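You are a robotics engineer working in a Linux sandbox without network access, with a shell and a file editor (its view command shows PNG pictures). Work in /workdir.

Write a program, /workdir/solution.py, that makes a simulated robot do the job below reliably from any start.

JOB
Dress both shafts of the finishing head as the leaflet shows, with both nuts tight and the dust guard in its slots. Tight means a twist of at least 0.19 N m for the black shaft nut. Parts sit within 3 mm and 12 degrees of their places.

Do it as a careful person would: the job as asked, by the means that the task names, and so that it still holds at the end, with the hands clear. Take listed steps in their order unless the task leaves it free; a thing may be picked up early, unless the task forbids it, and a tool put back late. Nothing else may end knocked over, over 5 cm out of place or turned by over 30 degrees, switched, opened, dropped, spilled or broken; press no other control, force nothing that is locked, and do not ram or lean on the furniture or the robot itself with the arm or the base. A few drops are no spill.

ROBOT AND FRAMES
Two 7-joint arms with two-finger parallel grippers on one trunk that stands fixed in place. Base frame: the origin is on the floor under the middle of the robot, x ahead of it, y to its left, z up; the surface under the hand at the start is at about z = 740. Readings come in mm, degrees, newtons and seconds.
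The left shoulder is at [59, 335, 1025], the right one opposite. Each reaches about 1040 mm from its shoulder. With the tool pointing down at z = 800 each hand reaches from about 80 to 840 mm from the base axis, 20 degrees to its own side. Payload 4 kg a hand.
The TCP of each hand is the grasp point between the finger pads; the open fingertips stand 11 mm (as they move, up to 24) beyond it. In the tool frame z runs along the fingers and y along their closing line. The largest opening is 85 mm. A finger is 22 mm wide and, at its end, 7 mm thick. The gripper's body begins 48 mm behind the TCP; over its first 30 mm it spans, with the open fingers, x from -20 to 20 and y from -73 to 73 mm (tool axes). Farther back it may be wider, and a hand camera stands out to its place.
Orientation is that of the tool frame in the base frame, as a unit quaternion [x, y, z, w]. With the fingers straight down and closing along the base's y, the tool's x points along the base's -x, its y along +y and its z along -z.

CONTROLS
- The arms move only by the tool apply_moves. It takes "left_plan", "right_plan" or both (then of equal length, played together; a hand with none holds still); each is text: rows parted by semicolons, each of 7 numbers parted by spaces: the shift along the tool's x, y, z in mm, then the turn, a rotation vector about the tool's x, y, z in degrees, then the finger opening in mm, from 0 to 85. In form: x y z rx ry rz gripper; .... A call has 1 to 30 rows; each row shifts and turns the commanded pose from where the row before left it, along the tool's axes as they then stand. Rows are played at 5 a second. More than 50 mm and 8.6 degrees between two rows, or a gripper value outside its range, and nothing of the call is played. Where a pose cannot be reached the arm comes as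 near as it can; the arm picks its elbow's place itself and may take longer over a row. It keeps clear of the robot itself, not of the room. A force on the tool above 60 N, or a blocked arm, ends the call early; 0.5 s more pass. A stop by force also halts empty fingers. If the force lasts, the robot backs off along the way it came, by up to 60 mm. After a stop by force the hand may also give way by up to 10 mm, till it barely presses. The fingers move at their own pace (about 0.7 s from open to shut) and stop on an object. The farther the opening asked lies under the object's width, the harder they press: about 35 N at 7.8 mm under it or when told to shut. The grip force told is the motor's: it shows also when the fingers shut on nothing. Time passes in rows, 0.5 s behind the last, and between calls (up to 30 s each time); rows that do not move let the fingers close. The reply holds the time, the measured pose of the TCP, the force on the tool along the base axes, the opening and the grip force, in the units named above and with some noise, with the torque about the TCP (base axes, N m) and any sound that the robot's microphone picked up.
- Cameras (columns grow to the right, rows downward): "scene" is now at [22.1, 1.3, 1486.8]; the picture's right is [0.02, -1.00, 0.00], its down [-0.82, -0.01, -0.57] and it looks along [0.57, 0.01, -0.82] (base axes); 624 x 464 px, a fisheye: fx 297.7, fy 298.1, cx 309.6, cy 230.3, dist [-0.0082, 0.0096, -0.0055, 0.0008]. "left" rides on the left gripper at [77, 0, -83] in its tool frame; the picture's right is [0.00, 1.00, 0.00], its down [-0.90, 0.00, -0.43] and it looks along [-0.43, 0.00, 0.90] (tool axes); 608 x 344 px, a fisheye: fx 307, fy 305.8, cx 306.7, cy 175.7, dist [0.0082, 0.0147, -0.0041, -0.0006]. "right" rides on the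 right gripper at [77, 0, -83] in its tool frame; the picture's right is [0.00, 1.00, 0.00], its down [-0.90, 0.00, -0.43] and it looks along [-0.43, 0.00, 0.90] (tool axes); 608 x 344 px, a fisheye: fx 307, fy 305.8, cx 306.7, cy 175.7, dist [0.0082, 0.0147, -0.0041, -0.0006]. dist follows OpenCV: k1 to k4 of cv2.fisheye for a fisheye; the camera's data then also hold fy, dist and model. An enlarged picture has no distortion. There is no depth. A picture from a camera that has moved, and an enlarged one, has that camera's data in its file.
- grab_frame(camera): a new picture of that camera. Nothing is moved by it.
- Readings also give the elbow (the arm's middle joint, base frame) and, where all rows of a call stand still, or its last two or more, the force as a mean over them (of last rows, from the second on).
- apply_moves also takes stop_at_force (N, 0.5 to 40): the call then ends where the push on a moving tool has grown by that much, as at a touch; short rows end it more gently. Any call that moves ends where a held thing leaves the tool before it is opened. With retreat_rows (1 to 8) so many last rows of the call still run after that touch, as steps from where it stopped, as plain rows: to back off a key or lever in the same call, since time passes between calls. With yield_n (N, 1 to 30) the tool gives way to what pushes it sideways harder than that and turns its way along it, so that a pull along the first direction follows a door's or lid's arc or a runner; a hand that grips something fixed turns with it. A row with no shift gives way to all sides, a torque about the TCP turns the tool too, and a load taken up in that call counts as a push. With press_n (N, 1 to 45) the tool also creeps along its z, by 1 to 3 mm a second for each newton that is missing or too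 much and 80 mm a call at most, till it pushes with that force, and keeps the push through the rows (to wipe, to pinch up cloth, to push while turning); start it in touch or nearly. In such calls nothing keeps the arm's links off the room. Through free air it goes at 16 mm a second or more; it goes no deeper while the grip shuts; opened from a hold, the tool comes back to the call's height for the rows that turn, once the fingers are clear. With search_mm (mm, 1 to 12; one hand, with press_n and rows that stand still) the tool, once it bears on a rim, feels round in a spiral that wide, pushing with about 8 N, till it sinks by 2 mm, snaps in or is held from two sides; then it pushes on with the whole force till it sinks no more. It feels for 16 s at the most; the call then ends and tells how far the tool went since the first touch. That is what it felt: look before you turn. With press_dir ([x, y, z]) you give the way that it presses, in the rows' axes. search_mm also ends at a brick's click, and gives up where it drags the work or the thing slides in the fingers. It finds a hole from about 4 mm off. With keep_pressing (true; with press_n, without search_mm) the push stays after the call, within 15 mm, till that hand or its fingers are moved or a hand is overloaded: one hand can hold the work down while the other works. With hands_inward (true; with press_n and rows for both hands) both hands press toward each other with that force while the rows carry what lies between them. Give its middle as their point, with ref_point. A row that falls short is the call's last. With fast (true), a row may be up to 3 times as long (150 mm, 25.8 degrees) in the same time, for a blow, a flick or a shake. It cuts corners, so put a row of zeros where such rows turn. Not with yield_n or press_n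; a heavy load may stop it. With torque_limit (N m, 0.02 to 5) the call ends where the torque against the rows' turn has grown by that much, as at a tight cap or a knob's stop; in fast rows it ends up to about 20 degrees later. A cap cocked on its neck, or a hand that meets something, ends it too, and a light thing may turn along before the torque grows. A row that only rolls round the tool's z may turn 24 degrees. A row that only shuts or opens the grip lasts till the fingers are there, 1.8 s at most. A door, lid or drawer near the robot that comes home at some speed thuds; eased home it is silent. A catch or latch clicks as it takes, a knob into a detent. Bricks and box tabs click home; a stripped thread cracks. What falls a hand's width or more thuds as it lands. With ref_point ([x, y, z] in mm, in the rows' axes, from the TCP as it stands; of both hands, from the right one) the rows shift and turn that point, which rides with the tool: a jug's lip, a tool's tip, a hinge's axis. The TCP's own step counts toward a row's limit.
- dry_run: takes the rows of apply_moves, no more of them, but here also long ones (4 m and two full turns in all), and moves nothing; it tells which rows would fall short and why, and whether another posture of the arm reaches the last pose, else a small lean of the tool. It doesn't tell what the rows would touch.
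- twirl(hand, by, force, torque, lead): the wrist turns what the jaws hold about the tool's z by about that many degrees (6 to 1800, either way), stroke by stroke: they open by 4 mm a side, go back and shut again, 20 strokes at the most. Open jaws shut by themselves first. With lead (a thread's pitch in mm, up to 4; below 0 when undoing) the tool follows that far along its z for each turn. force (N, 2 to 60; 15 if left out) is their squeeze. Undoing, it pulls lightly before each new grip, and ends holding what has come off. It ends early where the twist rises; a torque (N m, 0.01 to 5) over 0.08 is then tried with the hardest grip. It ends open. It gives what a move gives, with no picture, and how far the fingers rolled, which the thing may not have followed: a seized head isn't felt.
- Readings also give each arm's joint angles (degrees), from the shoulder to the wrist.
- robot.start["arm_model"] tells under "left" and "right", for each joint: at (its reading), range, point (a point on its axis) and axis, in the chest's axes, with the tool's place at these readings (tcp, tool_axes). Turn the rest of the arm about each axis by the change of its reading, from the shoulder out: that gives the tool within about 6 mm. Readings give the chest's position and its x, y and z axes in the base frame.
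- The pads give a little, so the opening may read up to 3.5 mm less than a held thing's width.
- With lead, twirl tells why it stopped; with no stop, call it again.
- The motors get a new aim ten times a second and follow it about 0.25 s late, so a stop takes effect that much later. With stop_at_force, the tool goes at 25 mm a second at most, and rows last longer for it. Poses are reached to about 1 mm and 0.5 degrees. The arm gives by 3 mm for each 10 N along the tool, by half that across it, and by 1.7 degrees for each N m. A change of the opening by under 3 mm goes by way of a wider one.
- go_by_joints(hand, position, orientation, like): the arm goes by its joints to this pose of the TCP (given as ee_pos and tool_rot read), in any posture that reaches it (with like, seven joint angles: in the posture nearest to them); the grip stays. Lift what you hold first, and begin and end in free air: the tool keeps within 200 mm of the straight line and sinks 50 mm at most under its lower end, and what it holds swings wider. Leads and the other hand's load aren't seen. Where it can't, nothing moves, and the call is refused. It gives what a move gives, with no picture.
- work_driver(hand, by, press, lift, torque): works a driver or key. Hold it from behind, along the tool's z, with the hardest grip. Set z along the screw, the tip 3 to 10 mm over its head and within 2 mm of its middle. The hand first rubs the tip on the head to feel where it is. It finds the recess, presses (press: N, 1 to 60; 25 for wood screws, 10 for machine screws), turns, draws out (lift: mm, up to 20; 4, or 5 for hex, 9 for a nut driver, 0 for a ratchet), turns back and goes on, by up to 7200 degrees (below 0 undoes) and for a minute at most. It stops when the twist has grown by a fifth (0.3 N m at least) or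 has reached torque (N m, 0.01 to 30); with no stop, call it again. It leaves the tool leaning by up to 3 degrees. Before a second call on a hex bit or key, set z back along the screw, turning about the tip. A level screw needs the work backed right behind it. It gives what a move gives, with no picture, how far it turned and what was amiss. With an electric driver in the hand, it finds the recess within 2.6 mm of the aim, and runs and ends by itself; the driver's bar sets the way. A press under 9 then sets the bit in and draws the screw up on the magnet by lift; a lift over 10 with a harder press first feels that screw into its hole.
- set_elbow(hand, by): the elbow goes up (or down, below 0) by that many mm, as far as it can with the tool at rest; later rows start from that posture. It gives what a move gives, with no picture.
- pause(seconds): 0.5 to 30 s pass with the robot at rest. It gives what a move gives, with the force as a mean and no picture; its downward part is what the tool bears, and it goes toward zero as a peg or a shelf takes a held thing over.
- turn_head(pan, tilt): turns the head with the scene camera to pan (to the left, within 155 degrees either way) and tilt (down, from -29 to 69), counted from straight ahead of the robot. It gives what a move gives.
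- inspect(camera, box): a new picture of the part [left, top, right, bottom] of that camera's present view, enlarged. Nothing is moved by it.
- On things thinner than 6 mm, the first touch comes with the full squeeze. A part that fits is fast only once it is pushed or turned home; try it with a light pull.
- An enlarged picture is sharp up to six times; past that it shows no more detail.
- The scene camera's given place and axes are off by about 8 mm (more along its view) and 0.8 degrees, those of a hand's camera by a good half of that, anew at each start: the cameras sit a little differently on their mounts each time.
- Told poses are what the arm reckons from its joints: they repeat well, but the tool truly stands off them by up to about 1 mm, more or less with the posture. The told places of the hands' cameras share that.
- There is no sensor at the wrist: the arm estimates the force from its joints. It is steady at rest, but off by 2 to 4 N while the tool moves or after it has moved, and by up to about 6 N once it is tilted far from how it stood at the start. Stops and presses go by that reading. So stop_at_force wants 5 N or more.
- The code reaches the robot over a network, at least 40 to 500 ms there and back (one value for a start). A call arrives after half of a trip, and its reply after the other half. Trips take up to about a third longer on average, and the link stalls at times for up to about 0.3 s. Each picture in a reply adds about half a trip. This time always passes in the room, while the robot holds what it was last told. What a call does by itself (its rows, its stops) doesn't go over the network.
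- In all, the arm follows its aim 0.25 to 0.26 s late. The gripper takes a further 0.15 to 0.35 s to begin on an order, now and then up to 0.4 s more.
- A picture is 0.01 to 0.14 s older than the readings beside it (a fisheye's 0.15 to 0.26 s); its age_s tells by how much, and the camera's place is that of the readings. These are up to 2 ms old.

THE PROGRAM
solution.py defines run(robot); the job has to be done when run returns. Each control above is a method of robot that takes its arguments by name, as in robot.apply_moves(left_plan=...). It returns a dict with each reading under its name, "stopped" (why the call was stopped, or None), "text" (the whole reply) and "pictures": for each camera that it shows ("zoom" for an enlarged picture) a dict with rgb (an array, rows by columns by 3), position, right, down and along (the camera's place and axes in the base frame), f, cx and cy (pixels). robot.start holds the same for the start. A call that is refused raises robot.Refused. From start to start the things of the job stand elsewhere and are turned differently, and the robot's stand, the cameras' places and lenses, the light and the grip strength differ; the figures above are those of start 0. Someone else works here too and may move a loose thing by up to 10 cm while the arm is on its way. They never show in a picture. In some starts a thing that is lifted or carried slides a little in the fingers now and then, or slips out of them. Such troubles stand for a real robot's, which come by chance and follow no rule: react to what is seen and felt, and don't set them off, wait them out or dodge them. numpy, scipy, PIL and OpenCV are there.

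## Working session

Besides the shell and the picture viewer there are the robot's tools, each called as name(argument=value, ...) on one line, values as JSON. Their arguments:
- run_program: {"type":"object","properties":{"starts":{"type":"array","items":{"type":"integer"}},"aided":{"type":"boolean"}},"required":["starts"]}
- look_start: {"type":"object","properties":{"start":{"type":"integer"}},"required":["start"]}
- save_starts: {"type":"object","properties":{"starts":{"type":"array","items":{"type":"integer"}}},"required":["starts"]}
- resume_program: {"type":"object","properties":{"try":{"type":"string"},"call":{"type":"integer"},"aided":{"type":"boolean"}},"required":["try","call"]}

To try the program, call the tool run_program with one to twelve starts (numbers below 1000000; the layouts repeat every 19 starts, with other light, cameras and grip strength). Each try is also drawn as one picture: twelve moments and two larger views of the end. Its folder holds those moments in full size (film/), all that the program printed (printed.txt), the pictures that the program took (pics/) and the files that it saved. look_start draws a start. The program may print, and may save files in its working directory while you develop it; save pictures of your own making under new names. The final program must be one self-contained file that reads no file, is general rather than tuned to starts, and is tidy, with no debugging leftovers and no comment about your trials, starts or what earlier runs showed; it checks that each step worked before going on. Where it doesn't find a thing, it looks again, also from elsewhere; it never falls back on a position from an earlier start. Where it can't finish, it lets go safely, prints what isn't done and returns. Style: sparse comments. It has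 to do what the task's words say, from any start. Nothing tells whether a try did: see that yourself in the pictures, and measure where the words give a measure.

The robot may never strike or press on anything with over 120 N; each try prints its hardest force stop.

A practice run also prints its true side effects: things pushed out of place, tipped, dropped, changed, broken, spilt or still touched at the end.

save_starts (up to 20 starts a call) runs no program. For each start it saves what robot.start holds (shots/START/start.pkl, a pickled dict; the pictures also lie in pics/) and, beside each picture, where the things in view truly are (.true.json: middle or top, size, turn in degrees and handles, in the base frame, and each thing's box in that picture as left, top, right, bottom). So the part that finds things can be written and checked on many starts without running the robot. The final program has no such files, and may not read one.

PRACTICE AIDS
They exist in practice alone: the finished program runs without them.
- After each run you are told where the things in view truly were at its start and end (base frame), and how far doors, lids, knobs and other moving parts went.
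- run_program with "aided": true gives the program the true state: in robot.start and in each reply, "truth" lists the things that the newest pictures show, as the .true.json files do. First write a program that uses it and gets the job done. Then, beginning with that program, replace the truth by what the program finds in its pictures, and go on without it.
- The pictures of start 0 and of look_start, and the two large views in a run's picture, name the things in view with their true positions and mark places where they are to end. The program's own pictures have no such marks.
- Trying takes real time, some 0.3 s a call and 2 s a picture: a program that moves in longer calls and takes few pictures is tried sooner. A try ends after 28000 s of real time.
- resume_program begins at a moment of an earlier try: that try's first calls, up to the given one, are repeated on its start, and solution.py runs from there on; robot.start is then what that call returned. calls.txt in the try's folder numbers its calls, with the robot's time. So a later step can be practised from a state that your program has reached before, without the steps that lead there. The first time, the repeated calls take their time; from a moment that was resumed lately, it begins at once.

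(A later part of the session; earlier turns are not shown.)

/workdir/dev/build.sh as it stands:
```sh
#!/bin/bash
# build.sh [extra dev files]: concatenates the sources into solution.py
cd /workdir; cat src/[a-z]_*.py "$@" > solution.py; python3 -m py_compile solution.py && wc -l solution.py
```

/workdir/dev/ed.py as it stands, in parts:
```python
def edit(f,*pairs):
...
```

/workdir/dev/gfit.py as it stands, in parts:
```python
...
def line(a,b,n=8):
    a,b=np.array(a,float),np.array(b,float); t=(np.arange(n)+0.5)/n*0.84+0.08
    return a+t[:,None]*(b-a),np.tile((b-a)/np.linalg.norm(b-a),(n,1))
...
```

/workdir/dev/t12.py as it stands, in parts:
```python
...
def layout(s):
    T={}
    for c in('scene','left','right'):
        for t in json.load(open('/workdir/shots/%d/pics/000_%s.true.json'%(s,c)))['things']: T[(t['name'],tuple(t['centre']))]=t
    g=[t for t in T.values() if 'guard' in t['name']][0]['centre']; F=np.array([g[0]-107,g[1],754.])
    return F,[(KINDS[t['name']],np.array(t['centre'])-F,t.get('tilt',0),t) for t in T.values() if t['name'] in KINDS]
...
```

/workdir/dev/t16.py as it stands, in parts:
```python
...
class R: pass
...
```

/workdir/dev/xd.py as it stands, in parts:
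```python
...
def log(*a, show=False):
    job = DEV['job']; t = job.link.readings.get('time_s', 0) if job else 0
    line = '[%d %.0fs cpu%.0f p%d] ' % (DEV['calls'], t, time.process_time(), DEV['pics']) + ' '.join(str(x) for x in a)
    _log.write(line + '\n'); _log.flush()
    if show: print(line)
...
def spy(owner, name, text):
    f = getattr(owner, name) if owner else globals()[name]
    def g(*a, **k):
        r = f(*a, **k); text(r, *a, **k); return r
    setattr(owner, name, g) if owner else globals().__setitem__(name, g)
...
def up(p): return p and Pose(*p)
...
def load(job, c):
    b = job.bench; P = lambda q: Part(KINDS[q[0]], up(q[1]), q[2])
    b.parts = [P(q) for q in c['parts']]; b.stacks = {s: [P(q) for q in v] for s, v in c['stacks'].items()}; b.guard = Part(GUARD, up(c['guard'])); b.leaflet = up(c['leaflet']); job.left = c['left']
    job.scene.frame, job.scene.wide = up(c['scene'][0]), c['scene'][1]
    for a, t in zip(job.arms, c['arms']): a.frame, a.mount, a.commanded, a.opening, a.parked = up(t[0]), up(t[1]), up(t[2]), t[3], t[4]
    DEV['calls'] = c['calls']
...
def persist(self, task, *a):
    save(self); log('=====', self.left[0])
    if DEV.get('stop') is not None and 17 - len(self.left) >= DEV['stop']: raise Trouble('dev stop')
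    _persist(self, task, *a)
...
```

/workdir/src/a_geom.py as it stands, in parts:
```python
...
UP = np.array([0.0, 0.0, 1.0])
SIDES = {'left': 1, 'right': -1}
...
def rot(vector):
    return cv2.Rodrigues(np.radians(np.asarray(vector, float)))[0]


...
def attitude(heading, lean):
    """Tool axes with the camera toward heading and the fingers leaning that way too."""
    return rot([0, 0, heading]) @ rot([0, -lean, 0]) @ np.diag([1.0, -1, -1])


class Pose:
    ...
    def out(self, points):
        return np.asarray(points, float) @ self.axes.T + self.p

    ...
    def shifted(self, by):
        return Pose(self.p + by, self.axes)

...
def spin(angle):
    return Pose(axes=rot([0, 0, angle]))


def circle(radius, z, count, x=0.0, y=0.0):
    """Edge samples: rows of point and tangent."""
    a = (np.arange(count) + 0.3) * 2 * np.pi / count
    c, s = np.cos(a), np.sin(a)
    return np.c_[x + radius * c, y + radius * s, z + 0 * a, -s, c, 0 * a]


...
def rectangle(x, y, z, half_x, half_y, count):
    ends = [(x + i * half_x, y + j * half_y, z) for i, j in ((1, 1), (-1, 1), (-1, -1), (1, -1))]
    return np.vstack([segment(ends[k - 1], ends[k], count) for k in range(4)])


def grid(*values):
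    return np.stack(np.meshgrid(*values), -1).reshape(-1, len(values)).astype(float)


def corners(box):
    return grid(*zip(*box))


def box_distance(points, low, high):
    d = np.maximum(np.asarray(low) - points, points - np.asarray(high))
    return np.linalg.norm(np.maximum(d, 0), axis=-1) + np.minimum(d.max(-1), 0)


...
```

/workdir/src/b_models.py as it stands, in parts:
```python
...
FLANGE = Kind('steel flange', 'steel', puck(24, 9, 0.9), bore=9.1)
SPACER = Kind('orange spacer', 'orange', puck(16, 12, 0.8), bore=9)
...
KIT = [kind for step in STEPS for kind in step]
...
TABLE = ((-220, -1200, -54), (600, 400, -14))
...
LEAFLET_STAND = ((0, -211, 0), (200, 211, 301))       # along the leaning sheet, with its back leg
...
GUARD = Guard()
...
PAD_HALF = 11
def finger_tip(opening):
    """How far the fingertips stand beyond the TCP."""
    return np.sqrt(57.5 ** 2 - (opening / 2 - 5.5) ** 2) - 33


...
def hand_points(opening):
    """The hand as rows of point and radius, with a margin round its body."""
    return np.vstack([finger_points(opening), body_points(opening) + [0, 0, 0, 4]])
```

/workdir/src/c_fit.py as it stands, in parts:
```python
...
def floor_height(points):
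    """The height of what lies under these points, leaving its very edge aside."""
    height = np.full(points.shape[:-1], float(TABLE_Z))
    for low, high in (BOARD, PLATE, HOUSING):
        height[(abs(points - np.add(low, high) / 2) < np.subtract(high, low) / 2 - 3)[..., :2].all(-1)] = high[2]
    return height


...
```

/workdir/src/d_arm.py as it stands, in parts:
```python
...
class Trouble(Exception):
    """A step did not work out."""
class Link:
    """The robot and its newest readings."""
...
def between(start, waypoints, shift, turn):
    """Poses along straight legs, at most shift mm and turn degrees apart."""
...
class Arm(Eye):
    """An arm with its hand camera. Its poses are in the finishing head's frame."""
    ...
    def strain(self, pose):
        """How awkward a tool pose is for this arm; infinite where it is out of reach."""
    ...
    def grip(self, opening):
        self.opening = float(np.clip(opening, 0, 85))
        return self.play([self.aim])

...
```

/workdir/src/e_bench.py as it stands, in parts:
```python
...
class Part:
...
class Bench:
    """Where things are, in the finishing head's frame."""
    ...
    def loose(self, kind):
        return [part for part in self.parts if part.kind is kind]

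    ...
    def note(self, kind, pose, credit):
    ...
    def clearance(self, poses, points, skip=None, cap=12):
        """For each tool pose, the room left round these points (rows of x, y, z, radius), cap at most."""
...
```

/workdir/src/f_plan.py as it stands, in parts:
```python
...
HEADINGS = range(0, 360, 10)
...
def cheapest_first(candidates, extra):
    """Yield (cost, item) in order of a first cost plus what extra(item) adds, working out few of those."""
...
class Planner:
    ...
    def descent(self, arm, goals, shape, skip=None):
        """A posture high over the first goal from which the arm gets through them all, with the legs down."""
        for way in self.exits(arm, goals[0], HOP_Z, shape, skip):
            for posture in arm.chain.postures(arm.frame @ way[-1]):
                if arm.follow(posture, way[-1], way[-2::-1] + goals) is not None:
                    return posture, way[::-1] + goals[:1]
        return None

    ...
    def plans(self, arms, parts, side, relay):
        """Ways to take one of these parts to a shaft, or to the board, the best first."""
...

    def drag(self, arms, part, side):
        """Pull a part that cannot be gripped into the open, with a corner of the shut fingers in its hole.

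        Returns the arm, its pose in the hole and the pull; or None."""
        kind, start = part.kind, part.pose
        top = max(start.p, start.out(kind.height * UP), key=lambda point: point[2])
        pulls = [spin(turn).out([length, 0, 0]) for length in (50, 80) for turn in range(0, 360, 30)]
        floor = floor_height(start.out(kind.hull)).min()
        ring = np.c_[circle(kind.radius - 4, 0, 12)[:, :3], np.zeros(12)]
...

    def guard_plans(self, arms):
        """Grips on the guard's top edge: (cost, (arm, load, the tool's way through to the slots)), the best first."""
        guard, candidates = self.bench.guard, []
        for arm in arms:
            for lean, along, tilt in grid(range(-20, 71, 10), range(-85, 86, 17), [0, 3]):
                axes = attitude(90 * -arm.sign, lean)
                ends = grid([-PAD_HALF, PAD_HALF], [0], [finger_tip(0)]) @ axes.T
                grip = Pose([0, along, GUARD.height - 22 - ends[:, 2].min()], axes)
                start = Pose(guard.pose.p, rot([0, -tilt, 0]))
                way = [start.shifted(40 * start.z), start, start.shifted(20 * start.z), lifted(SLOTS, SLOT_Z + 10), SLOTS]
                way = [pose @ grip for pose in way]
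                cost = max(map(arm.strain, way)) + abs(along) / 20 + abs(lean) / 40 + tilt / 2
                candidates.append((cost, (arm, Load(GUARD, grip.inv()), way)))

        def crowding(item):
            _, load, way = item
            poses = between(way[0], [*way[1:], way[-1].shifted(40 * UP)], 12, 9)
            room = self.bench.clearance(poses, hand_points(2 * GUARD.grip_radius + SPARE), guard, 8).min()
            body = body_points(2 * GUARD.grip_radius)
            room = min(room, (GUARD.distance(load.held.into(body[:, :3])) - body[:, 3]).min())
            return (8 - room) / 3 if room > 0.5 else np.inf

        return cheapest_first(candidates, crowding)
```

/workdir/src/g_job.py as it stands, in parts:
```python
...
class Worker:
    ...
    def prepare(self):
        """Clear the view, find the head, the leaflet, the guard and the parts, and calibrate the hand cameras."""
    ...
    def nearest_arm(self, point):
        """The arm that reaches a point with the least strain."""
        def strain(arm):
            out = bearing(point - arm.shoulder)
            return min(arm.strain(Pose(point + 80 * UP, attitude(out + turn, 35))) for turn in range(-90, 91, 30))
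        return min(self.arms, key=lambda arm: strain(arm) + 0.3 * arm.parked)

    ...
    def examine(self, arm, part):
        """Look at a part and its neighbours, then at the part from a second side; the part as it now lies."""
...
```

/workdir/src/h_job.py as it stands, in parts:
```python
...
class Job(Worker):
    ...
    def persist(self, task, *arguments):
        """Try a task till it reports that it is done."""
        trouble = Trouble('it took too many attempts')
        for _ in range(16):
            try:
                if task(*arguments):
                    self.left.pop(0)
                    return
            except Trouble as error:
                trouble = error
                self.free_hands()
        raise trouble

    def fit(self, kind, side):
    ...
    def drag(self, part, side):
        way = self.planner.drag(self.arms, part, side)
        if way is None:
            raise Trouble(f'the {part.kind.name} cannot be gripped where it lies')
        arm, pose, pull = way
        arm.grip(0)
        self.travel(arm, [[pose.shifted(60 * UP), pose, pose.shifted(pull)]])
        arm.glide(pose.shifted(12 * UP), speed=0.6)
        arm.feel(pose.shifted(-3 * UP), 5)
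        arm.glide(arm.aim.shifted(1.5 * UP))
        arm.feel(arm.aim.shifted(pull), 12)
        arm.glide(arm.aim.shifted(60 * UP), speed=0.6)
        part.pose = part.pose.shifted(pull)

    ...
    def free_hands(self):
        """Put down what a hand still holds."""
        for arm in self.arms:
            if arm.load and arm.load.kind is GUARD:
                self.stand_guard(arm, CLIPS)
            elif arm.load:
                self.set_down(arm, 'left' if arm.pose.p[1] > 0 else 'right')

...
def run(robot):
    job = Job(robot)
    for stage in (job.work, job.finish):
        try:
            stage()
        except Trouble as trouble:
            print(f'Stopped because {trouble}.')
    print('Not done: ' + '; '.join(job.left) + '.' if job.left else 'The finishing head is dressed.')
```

View /tmp/a.png

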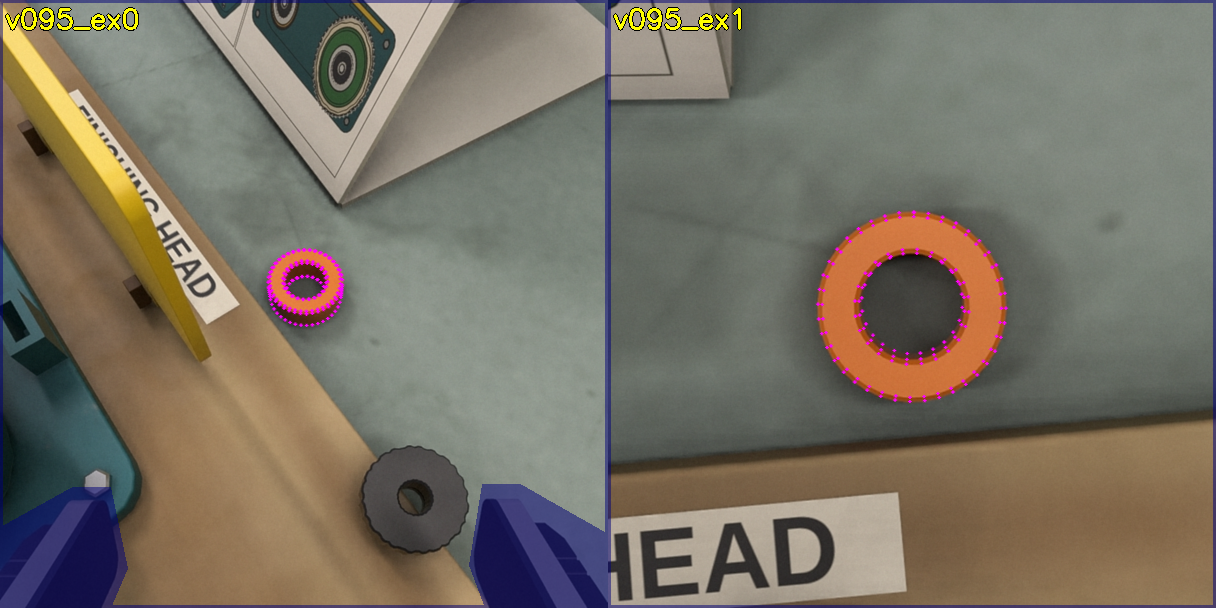

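```bash
cd /workdir; cat dev/t12.py | head -30; cat > dev/t20.py <<'E'
import sys; argv=sys.argv; sys.argv=argv[:1]
exec(open('/workdir/dev/t16.py').read())
def ckworld(path):
    c=pickle.load(open(path,'rb')); r=R(); r.start=c['start']; link=Link(r); arms=[Arm(link,x) for x in SIDES]; b=Bench()
    K={k.name:k for k in KIT}; up=lambda p:p and Pose(*p); P=lambda q:Part(K[q[0]],up(q[1]),q[2])
    b.parts=[P(q) for q in c['parts']]; b.stacks={s:[P(q) for q in v] for s,v in c['stacks'].items()}; b.guard=Part(GUARD,up(c['guard'])); b.leaflet=up(c['leaflet'])
    for a,t in zip(arms,c['arms']): a.frame,a.mount=up(t[0]),up(t[1])
    return arms,b
E
cat > /tmp/t.py <<'E'
exec(open('/workdir/dev/t20.py').read())
np.set_printoptions(precision=1,suppress=True)
arms,b=ckworld('/workdir/runs/020_start17/ck0351.pkl')
print([(q.kind.colour,q.middle) for q in b.parts]); print(b.leaflet.out(corners(LEAFLET_STAND)))
part=Part(SPACER,Pose([163.6,-79.3,-14]),1); b.parts.append(part); pl=Planner(b)
for y in range(-60,-260,-20):
    row=[]
    for x in range(160,250,15):
        part.pose=Pose([x,y,-14]); p=next(pl.plans(arms,[part],'right',True),None); row.append('%4.1f'%p.cost if p else '  - ')
    print(y,*row,flush=True)
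E
time python3 /tmp/t.py; grep -n "survey\|TROUBLE" runs/020_start17/log.txt | head -5 | cut -c1-600
```

```text
exec(open('/workdir/dev/lib.py').read())
import json
def layout(s):
    T={}
    for c in('scene','left','right'):
        for t in json.load(open('/workdir/shots/%d/pics/000_%s.true.json'%(s,c)))['things']: T[(t['name'],tuple(t['centre']))]=t
    g=[t for t in T.values() if 'guard' in t['name']][0]['centre']; F=np.array([g[0]-107,g[1],754.])
    return F,[(KINDS[t['name']],np.array(t['centre'])-F,t.get('tilt',0),t) for t in T.values() if t['name'] in KINDS]
if __name__=='__main__':
  for s in range(19):
    F,P=layout(s); out=[]
    for k,p,tilt,t in P:
        h=floor_height(p+circle(k.radius+5,0,24)[:,:3])
        if tilt>1: out.append('%s%s(%d,%d,%d)t%d'%('' if np.ptp(h)>0 else '**',k.colour if k is not NUT else 'nut',*p,tilt))
    print(s,F[:2],len(P),*out)
[('brass', array([-115.3,  112. ,    9. ])), ('steel', array([-175.1,  262.9,   -2. ])), ('steel', array([-188.9,   96.2,   -9. ])), ('dark', array([-114.1,  182.3,    8. ])), ('dark', array([ 139. , -178.1,    8. ])), ('green', array([-136.6, -179.9,   14. ]))]
[[ 208.8  -52.1  -12.6]
 [ 360.2  -63.5  247.2]
 [ 381.1  -62.9 -113.5]
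 [ 532.5  -74.3  146.4]
 [ 236.4  369.   -10.4]
 [ 387.9  357.6  249.5]
 [ 408.8  358.2 -111.3]
 [ 560.2  346.8  148.6]]
-60   -    -    -    -    -    - 
-80   -    -    -    -    -    - 
-100   -    -   2.8  2.2  1.1  2.1
-120   -   2.7  1.8  1.4  0.7  0.7
-140   -   0.8  0.8  0.7  0.7  0.7
-160   -   0.7  0.7  0.7  0.7  0.7
-180   -   2.2  0.7  0.7  0.7  0.7
-200   -   2.3  0.7  0.7  0.7  0.7
-220   -   0.9  0.7  0.7  0.7  0.7
-240  1.6  0.7  0.7  0.7  0.7  0.7
45:[71 108s cpu18 p22] survey red[103 338  16]0.85 brass[-115  112    9]0.72 steel[-175  263   -2]0.71 steel[-189   96   -9]0.68 steel[-96 254   5]0.65 steel[ 80 198   5]0.61 dark[-113  183    8]0.81 orange[-98  49   6]0.75 blue[-142  -27   16]0.83 dark[ 138 -179    8]0.78 orange[ -48 -160    6]0.78 dark[  21 -249   16]0.86 cream[-145 -315   15]0.59 green[-138 -180   14]0.76 orange[  -4 -399   -8]0.80
303:[358 614s cpu66 p62] survey brass[-115  112    9]0.73 steel[-175  263   -2]0.71 steel[-189   96   -9]0.68 dark[-113  183    8]0.81 dark[ 138 -179    8]0.76 green[-138 -180   14]0.77
313:[370 642s cpu88 p65] TROUBLE the orange spacer cannot be gripped where it lies
321:[378 673s cpu109 p67] TROUBLE the orange spacer cannot be gripped where it lies
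329:[386 705s cpu127 p69] TROUBLE the orange spacer cannot be gripped where it lies
real	0m37.025s
user	0m36.850s
sys	0m0.040s
```

```bash
cd /workdir; cat > /tmp/t.py <<'E'
exec(open('/workdir/dev/t20.py').read())
np.set_printoptions(precision=1,suppress=True,linewidth=200)
arms,b=ckworld('/workdir/runs/020_start17/ck0351.pkl')
part=Part(SPACER,Pose([163.6,-79.3,-14]),1); b.parts.append(part); pl=Planner(b)
top=part.pose.out([0,0,12]); hand=hand_points(0); arm=arms[1]; pull=np.array([25,-43,0])
for lean in (25,40,55):
  for roll in (0,30,-30,60,-60):
    row=[]
    for heading in range(0,140,10):
        axes = attitude(heading, lean) @ rot([0, 0, roll])
        ends = grid([-PAD_HALF, PAD_HALF], [-7.5, 7.5], [finger_tip(0)]) @ axes.T
        pose = Pose(top - 3 * UP - ends[ends[:, 2] < ends[:, 2].min() + 1].mean(0), axes)
        st=max(arm.strain(pose.shifted(60*UP)),arm.strain(pose))
        poses = between(pose.shifted(60 * UP), [pose, pose.shifted(pull), pose.shifted(pull + 60 * UP)], 15, 9)
        room = b.clearance(poses, hand, part, 8).min()
        d=room>1 and st<np.inf and pl.descent(arm,[pose.shifted(60 * UP), pose, pose.shifted(pull)], hand)
        row.append('%4.1f/%5.1f%s'%(st,room,'*' if d else ' '))
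    print(lean,'%3d'%roll,*row)
E
time python3 /tmp/t.py
```

```text
25   0  0.6/-19.4   0.4/-14.0   0.4/-14.5   0.5/-19.7   0.8/-23.4   1.2/-21.7   1.7/-21.5   inf/-23.0   inf/-18.4   inf/ -8.4   inf/  0.8   inf/  7.9   inf/  7.1   inf/  5.6 
25  30  0.8/-26.4   0.6/-23.8   0.5/-20.2   0.5/-16.3   0.7/-13.7   1.1/ -6.2   1.5/ -9.0   inf/-10.8   inf/-11.3   inf/-10.4   inf/ -8.3   inf/ -4.9   inf/  0.9   inf/  6.9 
25 -30  0.6/-19.8   0.5/-21.1   0.5/-22.8   0.7/-20.6   1.1/-19.6   1.5/-17.4   2.1/-16.2   inf/ -9.2   inf/ -2.0   inf/  6.3   inf/  8.0   inf/  6.6   inf/  5.0   inf/  4.0 
25  60  1.1/-26.0   0.8/-26.9   0.7/-25.8   0.7/-25.4   0.9/-20.8   1.2/-20.6   1.5/-10.8   inf/ -1.2   inf/  8.0   inf/  8.0   inf/  8.0   inf/  8.0   inf/  8.0   inf/  8.0 
25 -60  0.8/-22.8   0.7/-22.1   0.8/-23.5   1.0/-23.5   1.4/-22.1   1.9/-18.1   2.5/ -8.4   inf/ -3.8   inf/  0.8   inf/  3.0   inf/  1.6   inf/  0.8   inf/  0.6   inf/  1.1 
40   0  0.0/-32.1   0.0/-22.2   0.0/-22.8   0.0/-21.4   0.1/-22.6   0.2/-22.2   0.5/-20.1   1.4/-14.6   inf/ -5.1   inf/  4.4   inf/  8.0   inf/  8.0   inf/  8.0   inf/  8.0 
40  30  0.2/-30.7   0.1/-17.1   0.0/-16.0   0.0/-20.1   0.0/-22.6   0.0/-23.5   0.3/-22.6   1.2/-20.1   inf/-12.4   inf/ -2.7   inf/  5.4   inf/  7.9   inf/  8.0   inf/  8.0 
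40 -30  0.0/-30.1   0.0/-22.1   0.1/-21.5   0.2/-22.5   0.3/-20.9   0.5/-21.3   0.9/-11.6   1.8/ -3.4   inf/  5.3   inf/  8.0   inf/  8.0   inf/  8.0   inf/  8.0   inf/  8.0 
40  60  0.6/-28.4   0.4/-20.0   0.2/-12.6   0.1/ -8.4   0.0/ -6.6   0.0/ -6.2   0.3/  0.7   1.1/  7.1*  inf/  8.0   inf/  8.0   inf/  8.0   inf/  8.0   inf/  6.8   inf/  3.1 
40 -60  0.1/-32.3   0.2/-26.5   0.3/-26.9   0.5/-25.6   0.7/-22.7   0.9/-14.4   1.3/ -5.0   2.3/  3.5*  3.4/  3.5   inf/  3.6   inf/  2.8   inf/  2.5   inf/  2.5   inf/  2.9 
55   0  0.1/-46.5   0.0/-46.5   0.0/-26.6   0.0/-27.5   0.1/-27.3   0.2/-17.6   0.4/-11.7   1.0/ -2.1   2.3/ -1.9   inf/  0.7   inf/  7.7   inf/  8.0   inf/  8.0   inf/  8.0 
55  30  0.2/-45.0   0.1/-44.6   0.0/-24.9   0.0/-23.0   0.0/-23.0   0.1/-21.6   0.2/-18.5   0.8/ -9.4   2.0/  0.2   inf/  4.4   inf/  5.6   inf/  8.0   inf/  8.0   inf/  8.0 
55 -30  0.0/-44.6   0.0/-44.6   0.1/-27.0   0.1/-25.5   0.3/-21.6   0.4/-12.0   0.6/ -3.2   1.3/ -3.1   2.7/ -3.0   inf/ -2.9   inf/ -2.3   inf/  0.7   inf/  8.0   inf/  8.0 
55  60  0.5/-45.6   0.3/-42.7   0.2/-22.3   0.1/-21.4   0.0/-18.9   0.0/-14.7   0.0/-14.4   0.7/ -8.5   inf/ -1.2   inf/  8.0   inf/  8.0   inf/  8.0   inf/  8.0   inf/ -1.5 
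55 -60  0.0/-46.5   0.1/-45.6   0.2/-29.7   0.4/-28.7   0.6/-23.0   0.8/-13.3   1.1/-14.8   1.7/-14.7   3.1/-14.7   inf/-14.6   inf/-12.8   inf/ -3.2   inf/  4.7   inf/  5.3 
real	0m1.273s
user	0m1.244s
sys	0m0.036s
```

```bash
cd /workdir; cat dev/ed.py; cat > /tmp/e.py <<'E'
exec(open('/workdir/dev/ed.py').read())
edit('f_plan.py', ('    def drag(self, arms, part, side):', '    def guard_plans'), '''    def hooks(self, arms, part):
        """Ways to set a fingertip's corner into a part's hole: (cost, (arm, opening, pose)), the best first."""
        top = max(part.pose.p, part.pose.out(part.kind.height * UP), key=lambda point: point[2])
        hands, candidates = {opening: hand_points(opening) for opening in (0, 70)}, []
        for heading, lean, roll, opening in grid(HEADINGS, [20, 30, 42, 55], range(-90, 91, 30), list(hands)):
            axes = attitude(heading, lean) @ rot([0, 0, roll])
            across = np.array([-1, 1]) * (opening / 2 + 7.5)
            ends = grid([-PAD_HALF, PAD_HALF], across, [finger_tip(opening)]) @ axes.T
            lowest = ends[ends[:, 2] < ends[:, 2].min() + 1]
            if np.ptp(lowest, axis=0).max() < 16:
                pose = Pose(top - 3 * UP - lowest.mean(0), axes)
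                candidates += [(max(arm.strain(pose.shifted(60 * UP)), arm.strain(pose)) + abs(lean - 42) / 25
                                + (len(lowest) > 1) + opening / 70, (arm, opening, pose)) for arm in arms]

        def crowding(item):
            _, opening, pose = item
            room = self.bench.clearance([pose.shifted(z * UP) for z in range(0, 61, 15)], hands[opening], part, 8).min()
            return (8 - room) / 2 if room > 1 else np.inf

        return cheapest_first(candidates, crowding)

    def pulls(self, arms, part, side):
        """Shifts that slide a part to where it can be gripped: (cost, shift), the best first."""
        start, middle = part.pose, part.middle
        level = max(floor_height(start.out(part.kind.hull)).min() + 6, middle[2])
        ring = np.c_[circle(part.kind.radius - 4, 0, 12)[:, :3], np.zeros(12)]

        def worth(pull):
            path = [Pose([*(middle + share * pull)[:2], level]) for share in np.linspace(0.3, 1, 6)]
            end = path[-1].p
            near_edge = box_distance(end[:2], TABLE[0][:2], TABLE[1][:2]) > -40
            if near_edge or self.bench.clearance(path, ring, part, 3).min() < 0:
                return np.inf
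            part.pose = Pose([*end[:2], floor_height(end[None])[0]])
            plan = next(self.plans(arms, [part], side, True), None)
            part.pose = start
            return plan.cost / 2 if plan else np.inf

        return cheapest_first([(length / 30, spin(turn).out([length, 0, 0]))
                               for length in (40, 70, 110) for turn in range(0, 360, 20)], worth)

    def drag(self, arms, part, side):
        """How to pull a part that cannot be gripped into the open: arm, opening, hooked pose and shift; or None."""
        hooks = [hook for _, hook in islice(self.hooks(arms, part), 40)]
        for _, pull in islice(self.pulls(arms, part, side), 10 if hooks else 0):
            for arm, opening, pose in hooks:
                hand, way = hand_points(opening), [pose.shifted(60 * UP), pose, pose.shifted(pull)]
                room = self.bench.clearance(between(pose, [way[-1], way[0].shifted(pull)], 12, 9), hand, part, 8)
                if room.min() > 1 and arm.strain(way[-1]) < np.inf and self.descent(arm, way, hand):
                    return arm, opening, pose, pull
        return None

''')
edit('h_job.py', '''        arm, pose, pull = way
        arm.grip(0)
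''', '''        arm, opening, pose, pull = way
        arm.grip(opening)
''', '''        trouble = Trouble('it took too many attempts')
        for _ in range(16):
''', '''        troubles = []
        for _ in range(16):
''', '''            except Trouble as error:
                trouble = error
                self.free_hands()
        raise trouble
''', '''            except Trouble as trouble:
                troubles.append(str(trouble))
                self.free_hands()
                if troubles.count(troubles[-1]) > 4:
                    raise
        raise Trouble('it took too many attempts')
''')
E
python3 /tmp/e.py; cat > /tmp/t.py <<'E'
exec(open('/workdir/dev/t20.py').read())
np.set_printoptions(precision=1,suppress=True,linewidth=200)
arms,b=ckworld('/workdir/runs/020_start17/ck0351.pkl')
part=Part(SPACER,Pose([163.6,-79.3,-14]),1); b.parts.append(part); pl=Planner(b)
for p in ([163.6,-79.3,-14],[160,-40,-14],[160,0,-14],[160,40,-14],[160,80,-14],[180,-70,-14],[125,-70,0],[125,0,0],[86,0,0],[86,70,0]):
    part.pose=Pose(p); t=time.time(); q=pl.plan(arms,[part],'right')
    if q: print(p,'plan',q.relay,q.cost); continue
    w=pl.drag(arms,part,'right')
    print(p,'%.0fs'%(time.time()-t),w and (w[0].name,w[1],w[2].z,w[2].axes[:,1],w[3]), len(list(islice(pl.hooks(arms,part),40))),flush=True)
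E
time python3 /tmp/t.py; cat /tmp/o1 /tmp/o2 | cut -c1-400
```

```text
def edit(f,*pairs):
    p='/workdir/src/'+f; s=open(p).read()
    for a,b in zip(pairs[::2],pairs[1::2]):
        if isinstance(a,tuple):
            i=s.index(a[0]); j=s.index(a[1],i+1) if a[1] else len(s); s=s[:i]+b+s[j:]
        else:
            assert s.count(a)==1,(s.count(a),a); s=s.replace(a,b)
    open(p,'w').write(s)
[163.6, -79.3, -14] 18s ('right', np.float64(0.0), array([ 0.2,  0.6, -0.7]), array([ 0.2, -0.8, -0.6]), array([ 20. , -34.6,   0. ])) 10
[160, -40, -14] 17s None 1
[160, 0, -14] 3s None 0
[160, 40, -14] 3s None 0
[160, 80, -14] 11s ('left', np.float64(0.0), array([ 0.3, -0.8, -0.6]), array([-0.9, -0. , -0.4]), array([20. , 34.6,  0. ])) 11
[180, -70, -14] 18s ('right', np.float64(0.0), array([ 0.3,  0.6, -0.7]), array([ 0.1, -0.8, -0.6]), array([ 20. , -34.6,   0. ])) 10
[125, -70, 0] 4s None 0
[125, 0, 0] 4s None 0
[86, 0, 0] 4s None 0
[86, 70, 0] 4s None 0
0 cpu 23 sim 861 short 0 hops 6 relay-dark guard right lean 10 y 0
2 cpu 20 sim 833 short 0 hops 5 guard right lean 20 y 17
Traceback (most recent call last):
  File "/workdir/dev/mock.py", line 71, in <module>
    for n in map(int,argv[1:]): sim(n)
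                                ~~~^^^
  File "/workdir/dev/mock.py", line 40, in sim
    while len(b.loose(NUT))<2: b.parts.append(Part(NUT,Pose(free([[-90,-60,0],[-180,-18,-14],[-100,0,0],[20,-200,0],[20,200,0]])) if n!=5 else Pose([165,-163,-14]),1))
                                                            ~~~~^^^^^^^^^^^^^^^^^^^^^^^^^^^^^^^^^^^^^^^^^^^^^^^^^^^^^^^^^^^^^^^^
  File "/workdir/dev/mock.py", line 39, in <lambda>
    free=lambda c:[p for p in c if all(np.linalg.norm(q.middle[:2]-p[:2])>q.kind.radius+30 for q in b.parts)][0]
                  ~~~~~~~~~~~~~~~~~~~~~~~~~~~~~~~~~~~~~~~~~~~~~~~~~~~~~~~~~~~~~~~~~~~~~~~~~~~~~~~~~~~~~~~~~~~^^^
IndexError: list index out of range
1 cpu 22 sim 903 short 4 hops 9 relay-dark guard left lean 20 y -0
3 cpu 24 sim 960 short 5 hops 11 relay-dark guard right lean 0 y 0
5 cpu 21 sim 942 short 0 hops 8 [travel<calibrate<prepare: right arm finds no clear way] guard right lean 0 y 0
7 cpu 18 sim 902 short 4 hops 9 relay-dark guard right lean 10 y 0
9 cpu 21 sim 929 short 0 hops 6 [travel<calibrate<prepare: right arm finds no clear way] relay-dark guard right lean 0 y 0
11 cpu 40 sim 863 short 0 hops 2 drag relay-dark guard right lean 10 y 0
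13 cpu 17 sim 862 short 0 hops 8 guard right lean 0 y 0
no park
15 cpu 27 sim 974 short 6 hops 13 [travel<calibrate<prepare: right arm finds no clear way] relay-dark guard right lean 0 y 0
17 cpu 120 sim 564 short 0 hops 4 drag [drag<drag<bring: orange spacer cannot be gripped where it lies] STOP the orange spacer on the right shaft[('brass', [-115.0, 112.0, 9.0]), ('steel', [-189.0, 96.0, -10.0]), ('steel', [-176.0, 262.0, -2.0]), ('green', [-138.0, -180.0, 14.0]), ('dark', [-113.0, 182.0, 8.0]), ('dark', [138.0, -179.0, 8.0]), ('orange', [159.0, -31.0, -8.0])]
real	1m40.295s
user	1m39.617s
sys	0m0.048s
```

```bash
cd /workdir; cat > /tmp/t.py <<'E'
exec(open('/workdir/dev/t20.py').read())
img=np.full((700,1000,3),255,np.uint8)
P=lambda p:(int(450-p[1]),int(400-p[0]))
cv2.rectangle(img,P((-160,-360)),P((140,360)),(0,120,200),1); cv2.rectangle(img,P((-51,-125)),P((67,125)),(120,120,0),1); cv2.line(img,P((107,-100)),P((107,100)),(0,200,200),2)
for s in range(19):
    F,Q=layout(s)
    for k,p,tilt,t in Q:
        cv2.circle(img,P(p),int(k.radius),(0,0,255) if tilt>1 else (90,90,90),1); cv2.putText(img,str(s),(P(p)[0]-6,P(p)[1]+4),0,.35,(200,0,0))
    print(s,len(Q),[k.name for k in set(KIT) for _ in range(KIT.count(k)-sum(q[0] is k for q in Q))])
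cv2.imwrite('/tmp/a.png',img)
E
python3 /tmp/t.py
```

```text
0 15 ['black shaft nut']
1 15 ['black shaft nut']
2 15 ['black shaft nut']
3 15 ['black shaft nut']
4 15 ['black shaft nut']
5 15 ['black shaft nut']
6 15 ['black shaft nut']
7 15 ['black shaft nut']
8 15 ['orange spacer']
9 15 ['black shaft nut']
10 15 ['black shaft nut']
11 15 ['black shaft nut']
12 15 ['orange spacer']
13 15 ['black shaft nut']
14 15 ['black shaft nut']
15 15 ['black shaft nut']
16 15 ['black shaft nut']
17 15 ['orange spacer']
18 15 ['black shaft nut']
```

View /tmp/a.png

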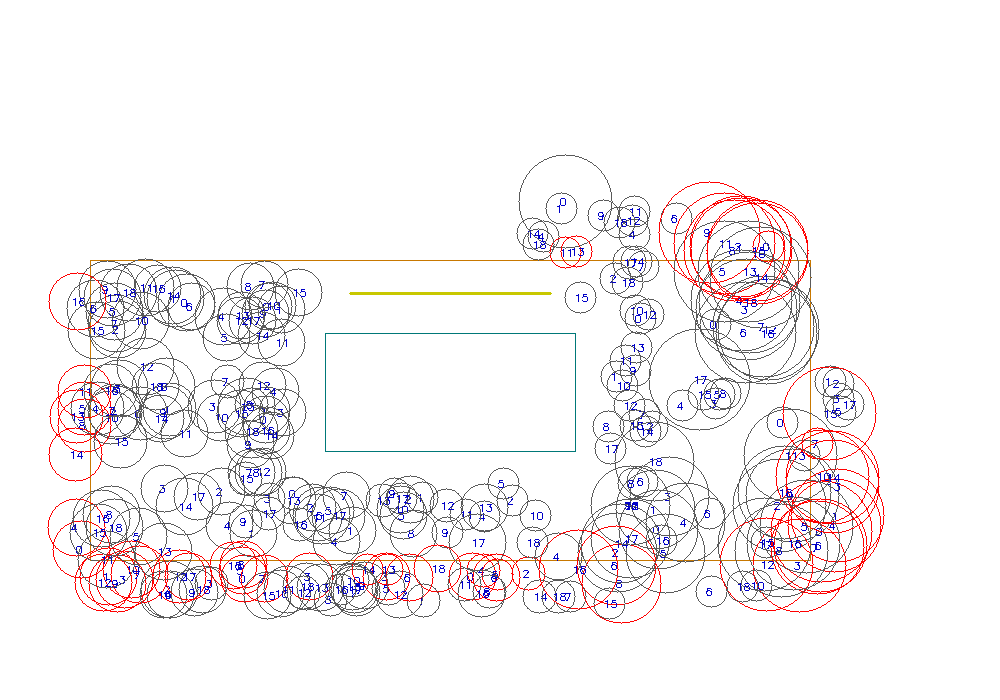

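```bash
cd /workdir; cat dev/x4.py | head -30; cat > dev/x5.py <<'E'
_drag = Planner.drag
spy(Planner, 'drag', lambda r, s, a, p, side: log('dragplan', p.middle, r and (r[0].name, r[1], r[2].z, r[2].axes[:, 1], r[3]), show=True))
def work(self):
    self.prepare(); b = self.bench
    log(os.getcwd())
    head = self.scene.frame.p
    if abs(head[0] - 515) < 20:
        for side in SIDES: self.persist(self.fit, FLANGE, side)
        return
    if len(b.loose(SPACER)) < 4 and not any(p.middle[0] > 140 for p in b.loose(SPACER)): b.note(SPACER, Pose([163, -80, -14]), 0.5)
    choose = self.choose
    def worst(kind, side):
        part = max(b.loose(SPACER), key=lambda p: p.middle[0] + 1000 * (p in mine)); 
        part = self.examine(self.nearest_arm(part.middle), part); mine.append(part); return part
    mine = []; self.choose = worst
    self.persist(self.fit, SPACER, 'right')
Job.work = work
E
bash dev/build.sh dev/xd.py dev/x5.py; pkill -f mock.py; (top -b -d 60 -n 40 -w 200 -c | grep -A8 "PID USER" > /tmp/top.txt 2>&1 &)
```

```text
def work(self):
    self.prepare()
    Bench.wanted = lambda s, k: KIT.count(k) - (k is NUT) * sum(p.kind is k for p in s.fitted())
    for step in STEPS[:-1]:
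        for side, kind in zip(SIDES, step): self.bench.stacks[side].append(Part(kind, shaft(side, self.bench.seat(side))))
    self.left = self.left[14:]
    arm = self.arms[0]
    r = self.link('dry_run', left_plan='0 0 1400 0 0 0 85'); log({k: v for k, v in r.items() if k != 'pictures'})
    r = self.link('dry_run', left_plan='0 0 20 0 0 0 85'); log({k: v for k, v in r.items() if k != 'pictures'})
    for side in SIDES: self.persist(self.fit, NUT, side)
    self.persist(self.fit_guard)
Job.work = work
def screw_on(self, arm, side):
    self.hover(arm, side)
    start = self.align(arm, side)
    arm.feel(start.shifted(-16 * UP) @ arm.load.held.inv(), 5)
    log('nut at', fmt(arm.pose @ arm.load.held), 'tip', tip(side))
    for by in (360, 720, 1800, 1800, 1800):
        r = self.link('twirl', hand=arm.name, by=by, force=15, torque=0.3, lead=PITCH)
        log({k: v for k, v in r.items() if k not in ('pictures', 'text') and not k.startswith(('left', 'right', 'chest', 'head'))}, arm.reading('ft_torque'))
        arm.anchor()
        seat = shaft(side, self.bench.seat(side))
        v = arm.look_at(seat.p + 14 * UP, 40); find_on_shaft(v, NUT, seat.shifted(-6 * UP), tip(side))
    arm.load = None
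    arm.opening = 60
    arm.glide(arm.aim.shifted(60 * UP))
Job.screw_on = screw_on
def check_seat(self, arm, kind, side): self.bench.stacks[side].append(Part(kind, shaft(side, self.bench.seat(side))))
Job.check_seat = check_seat
2043 solution.py
```

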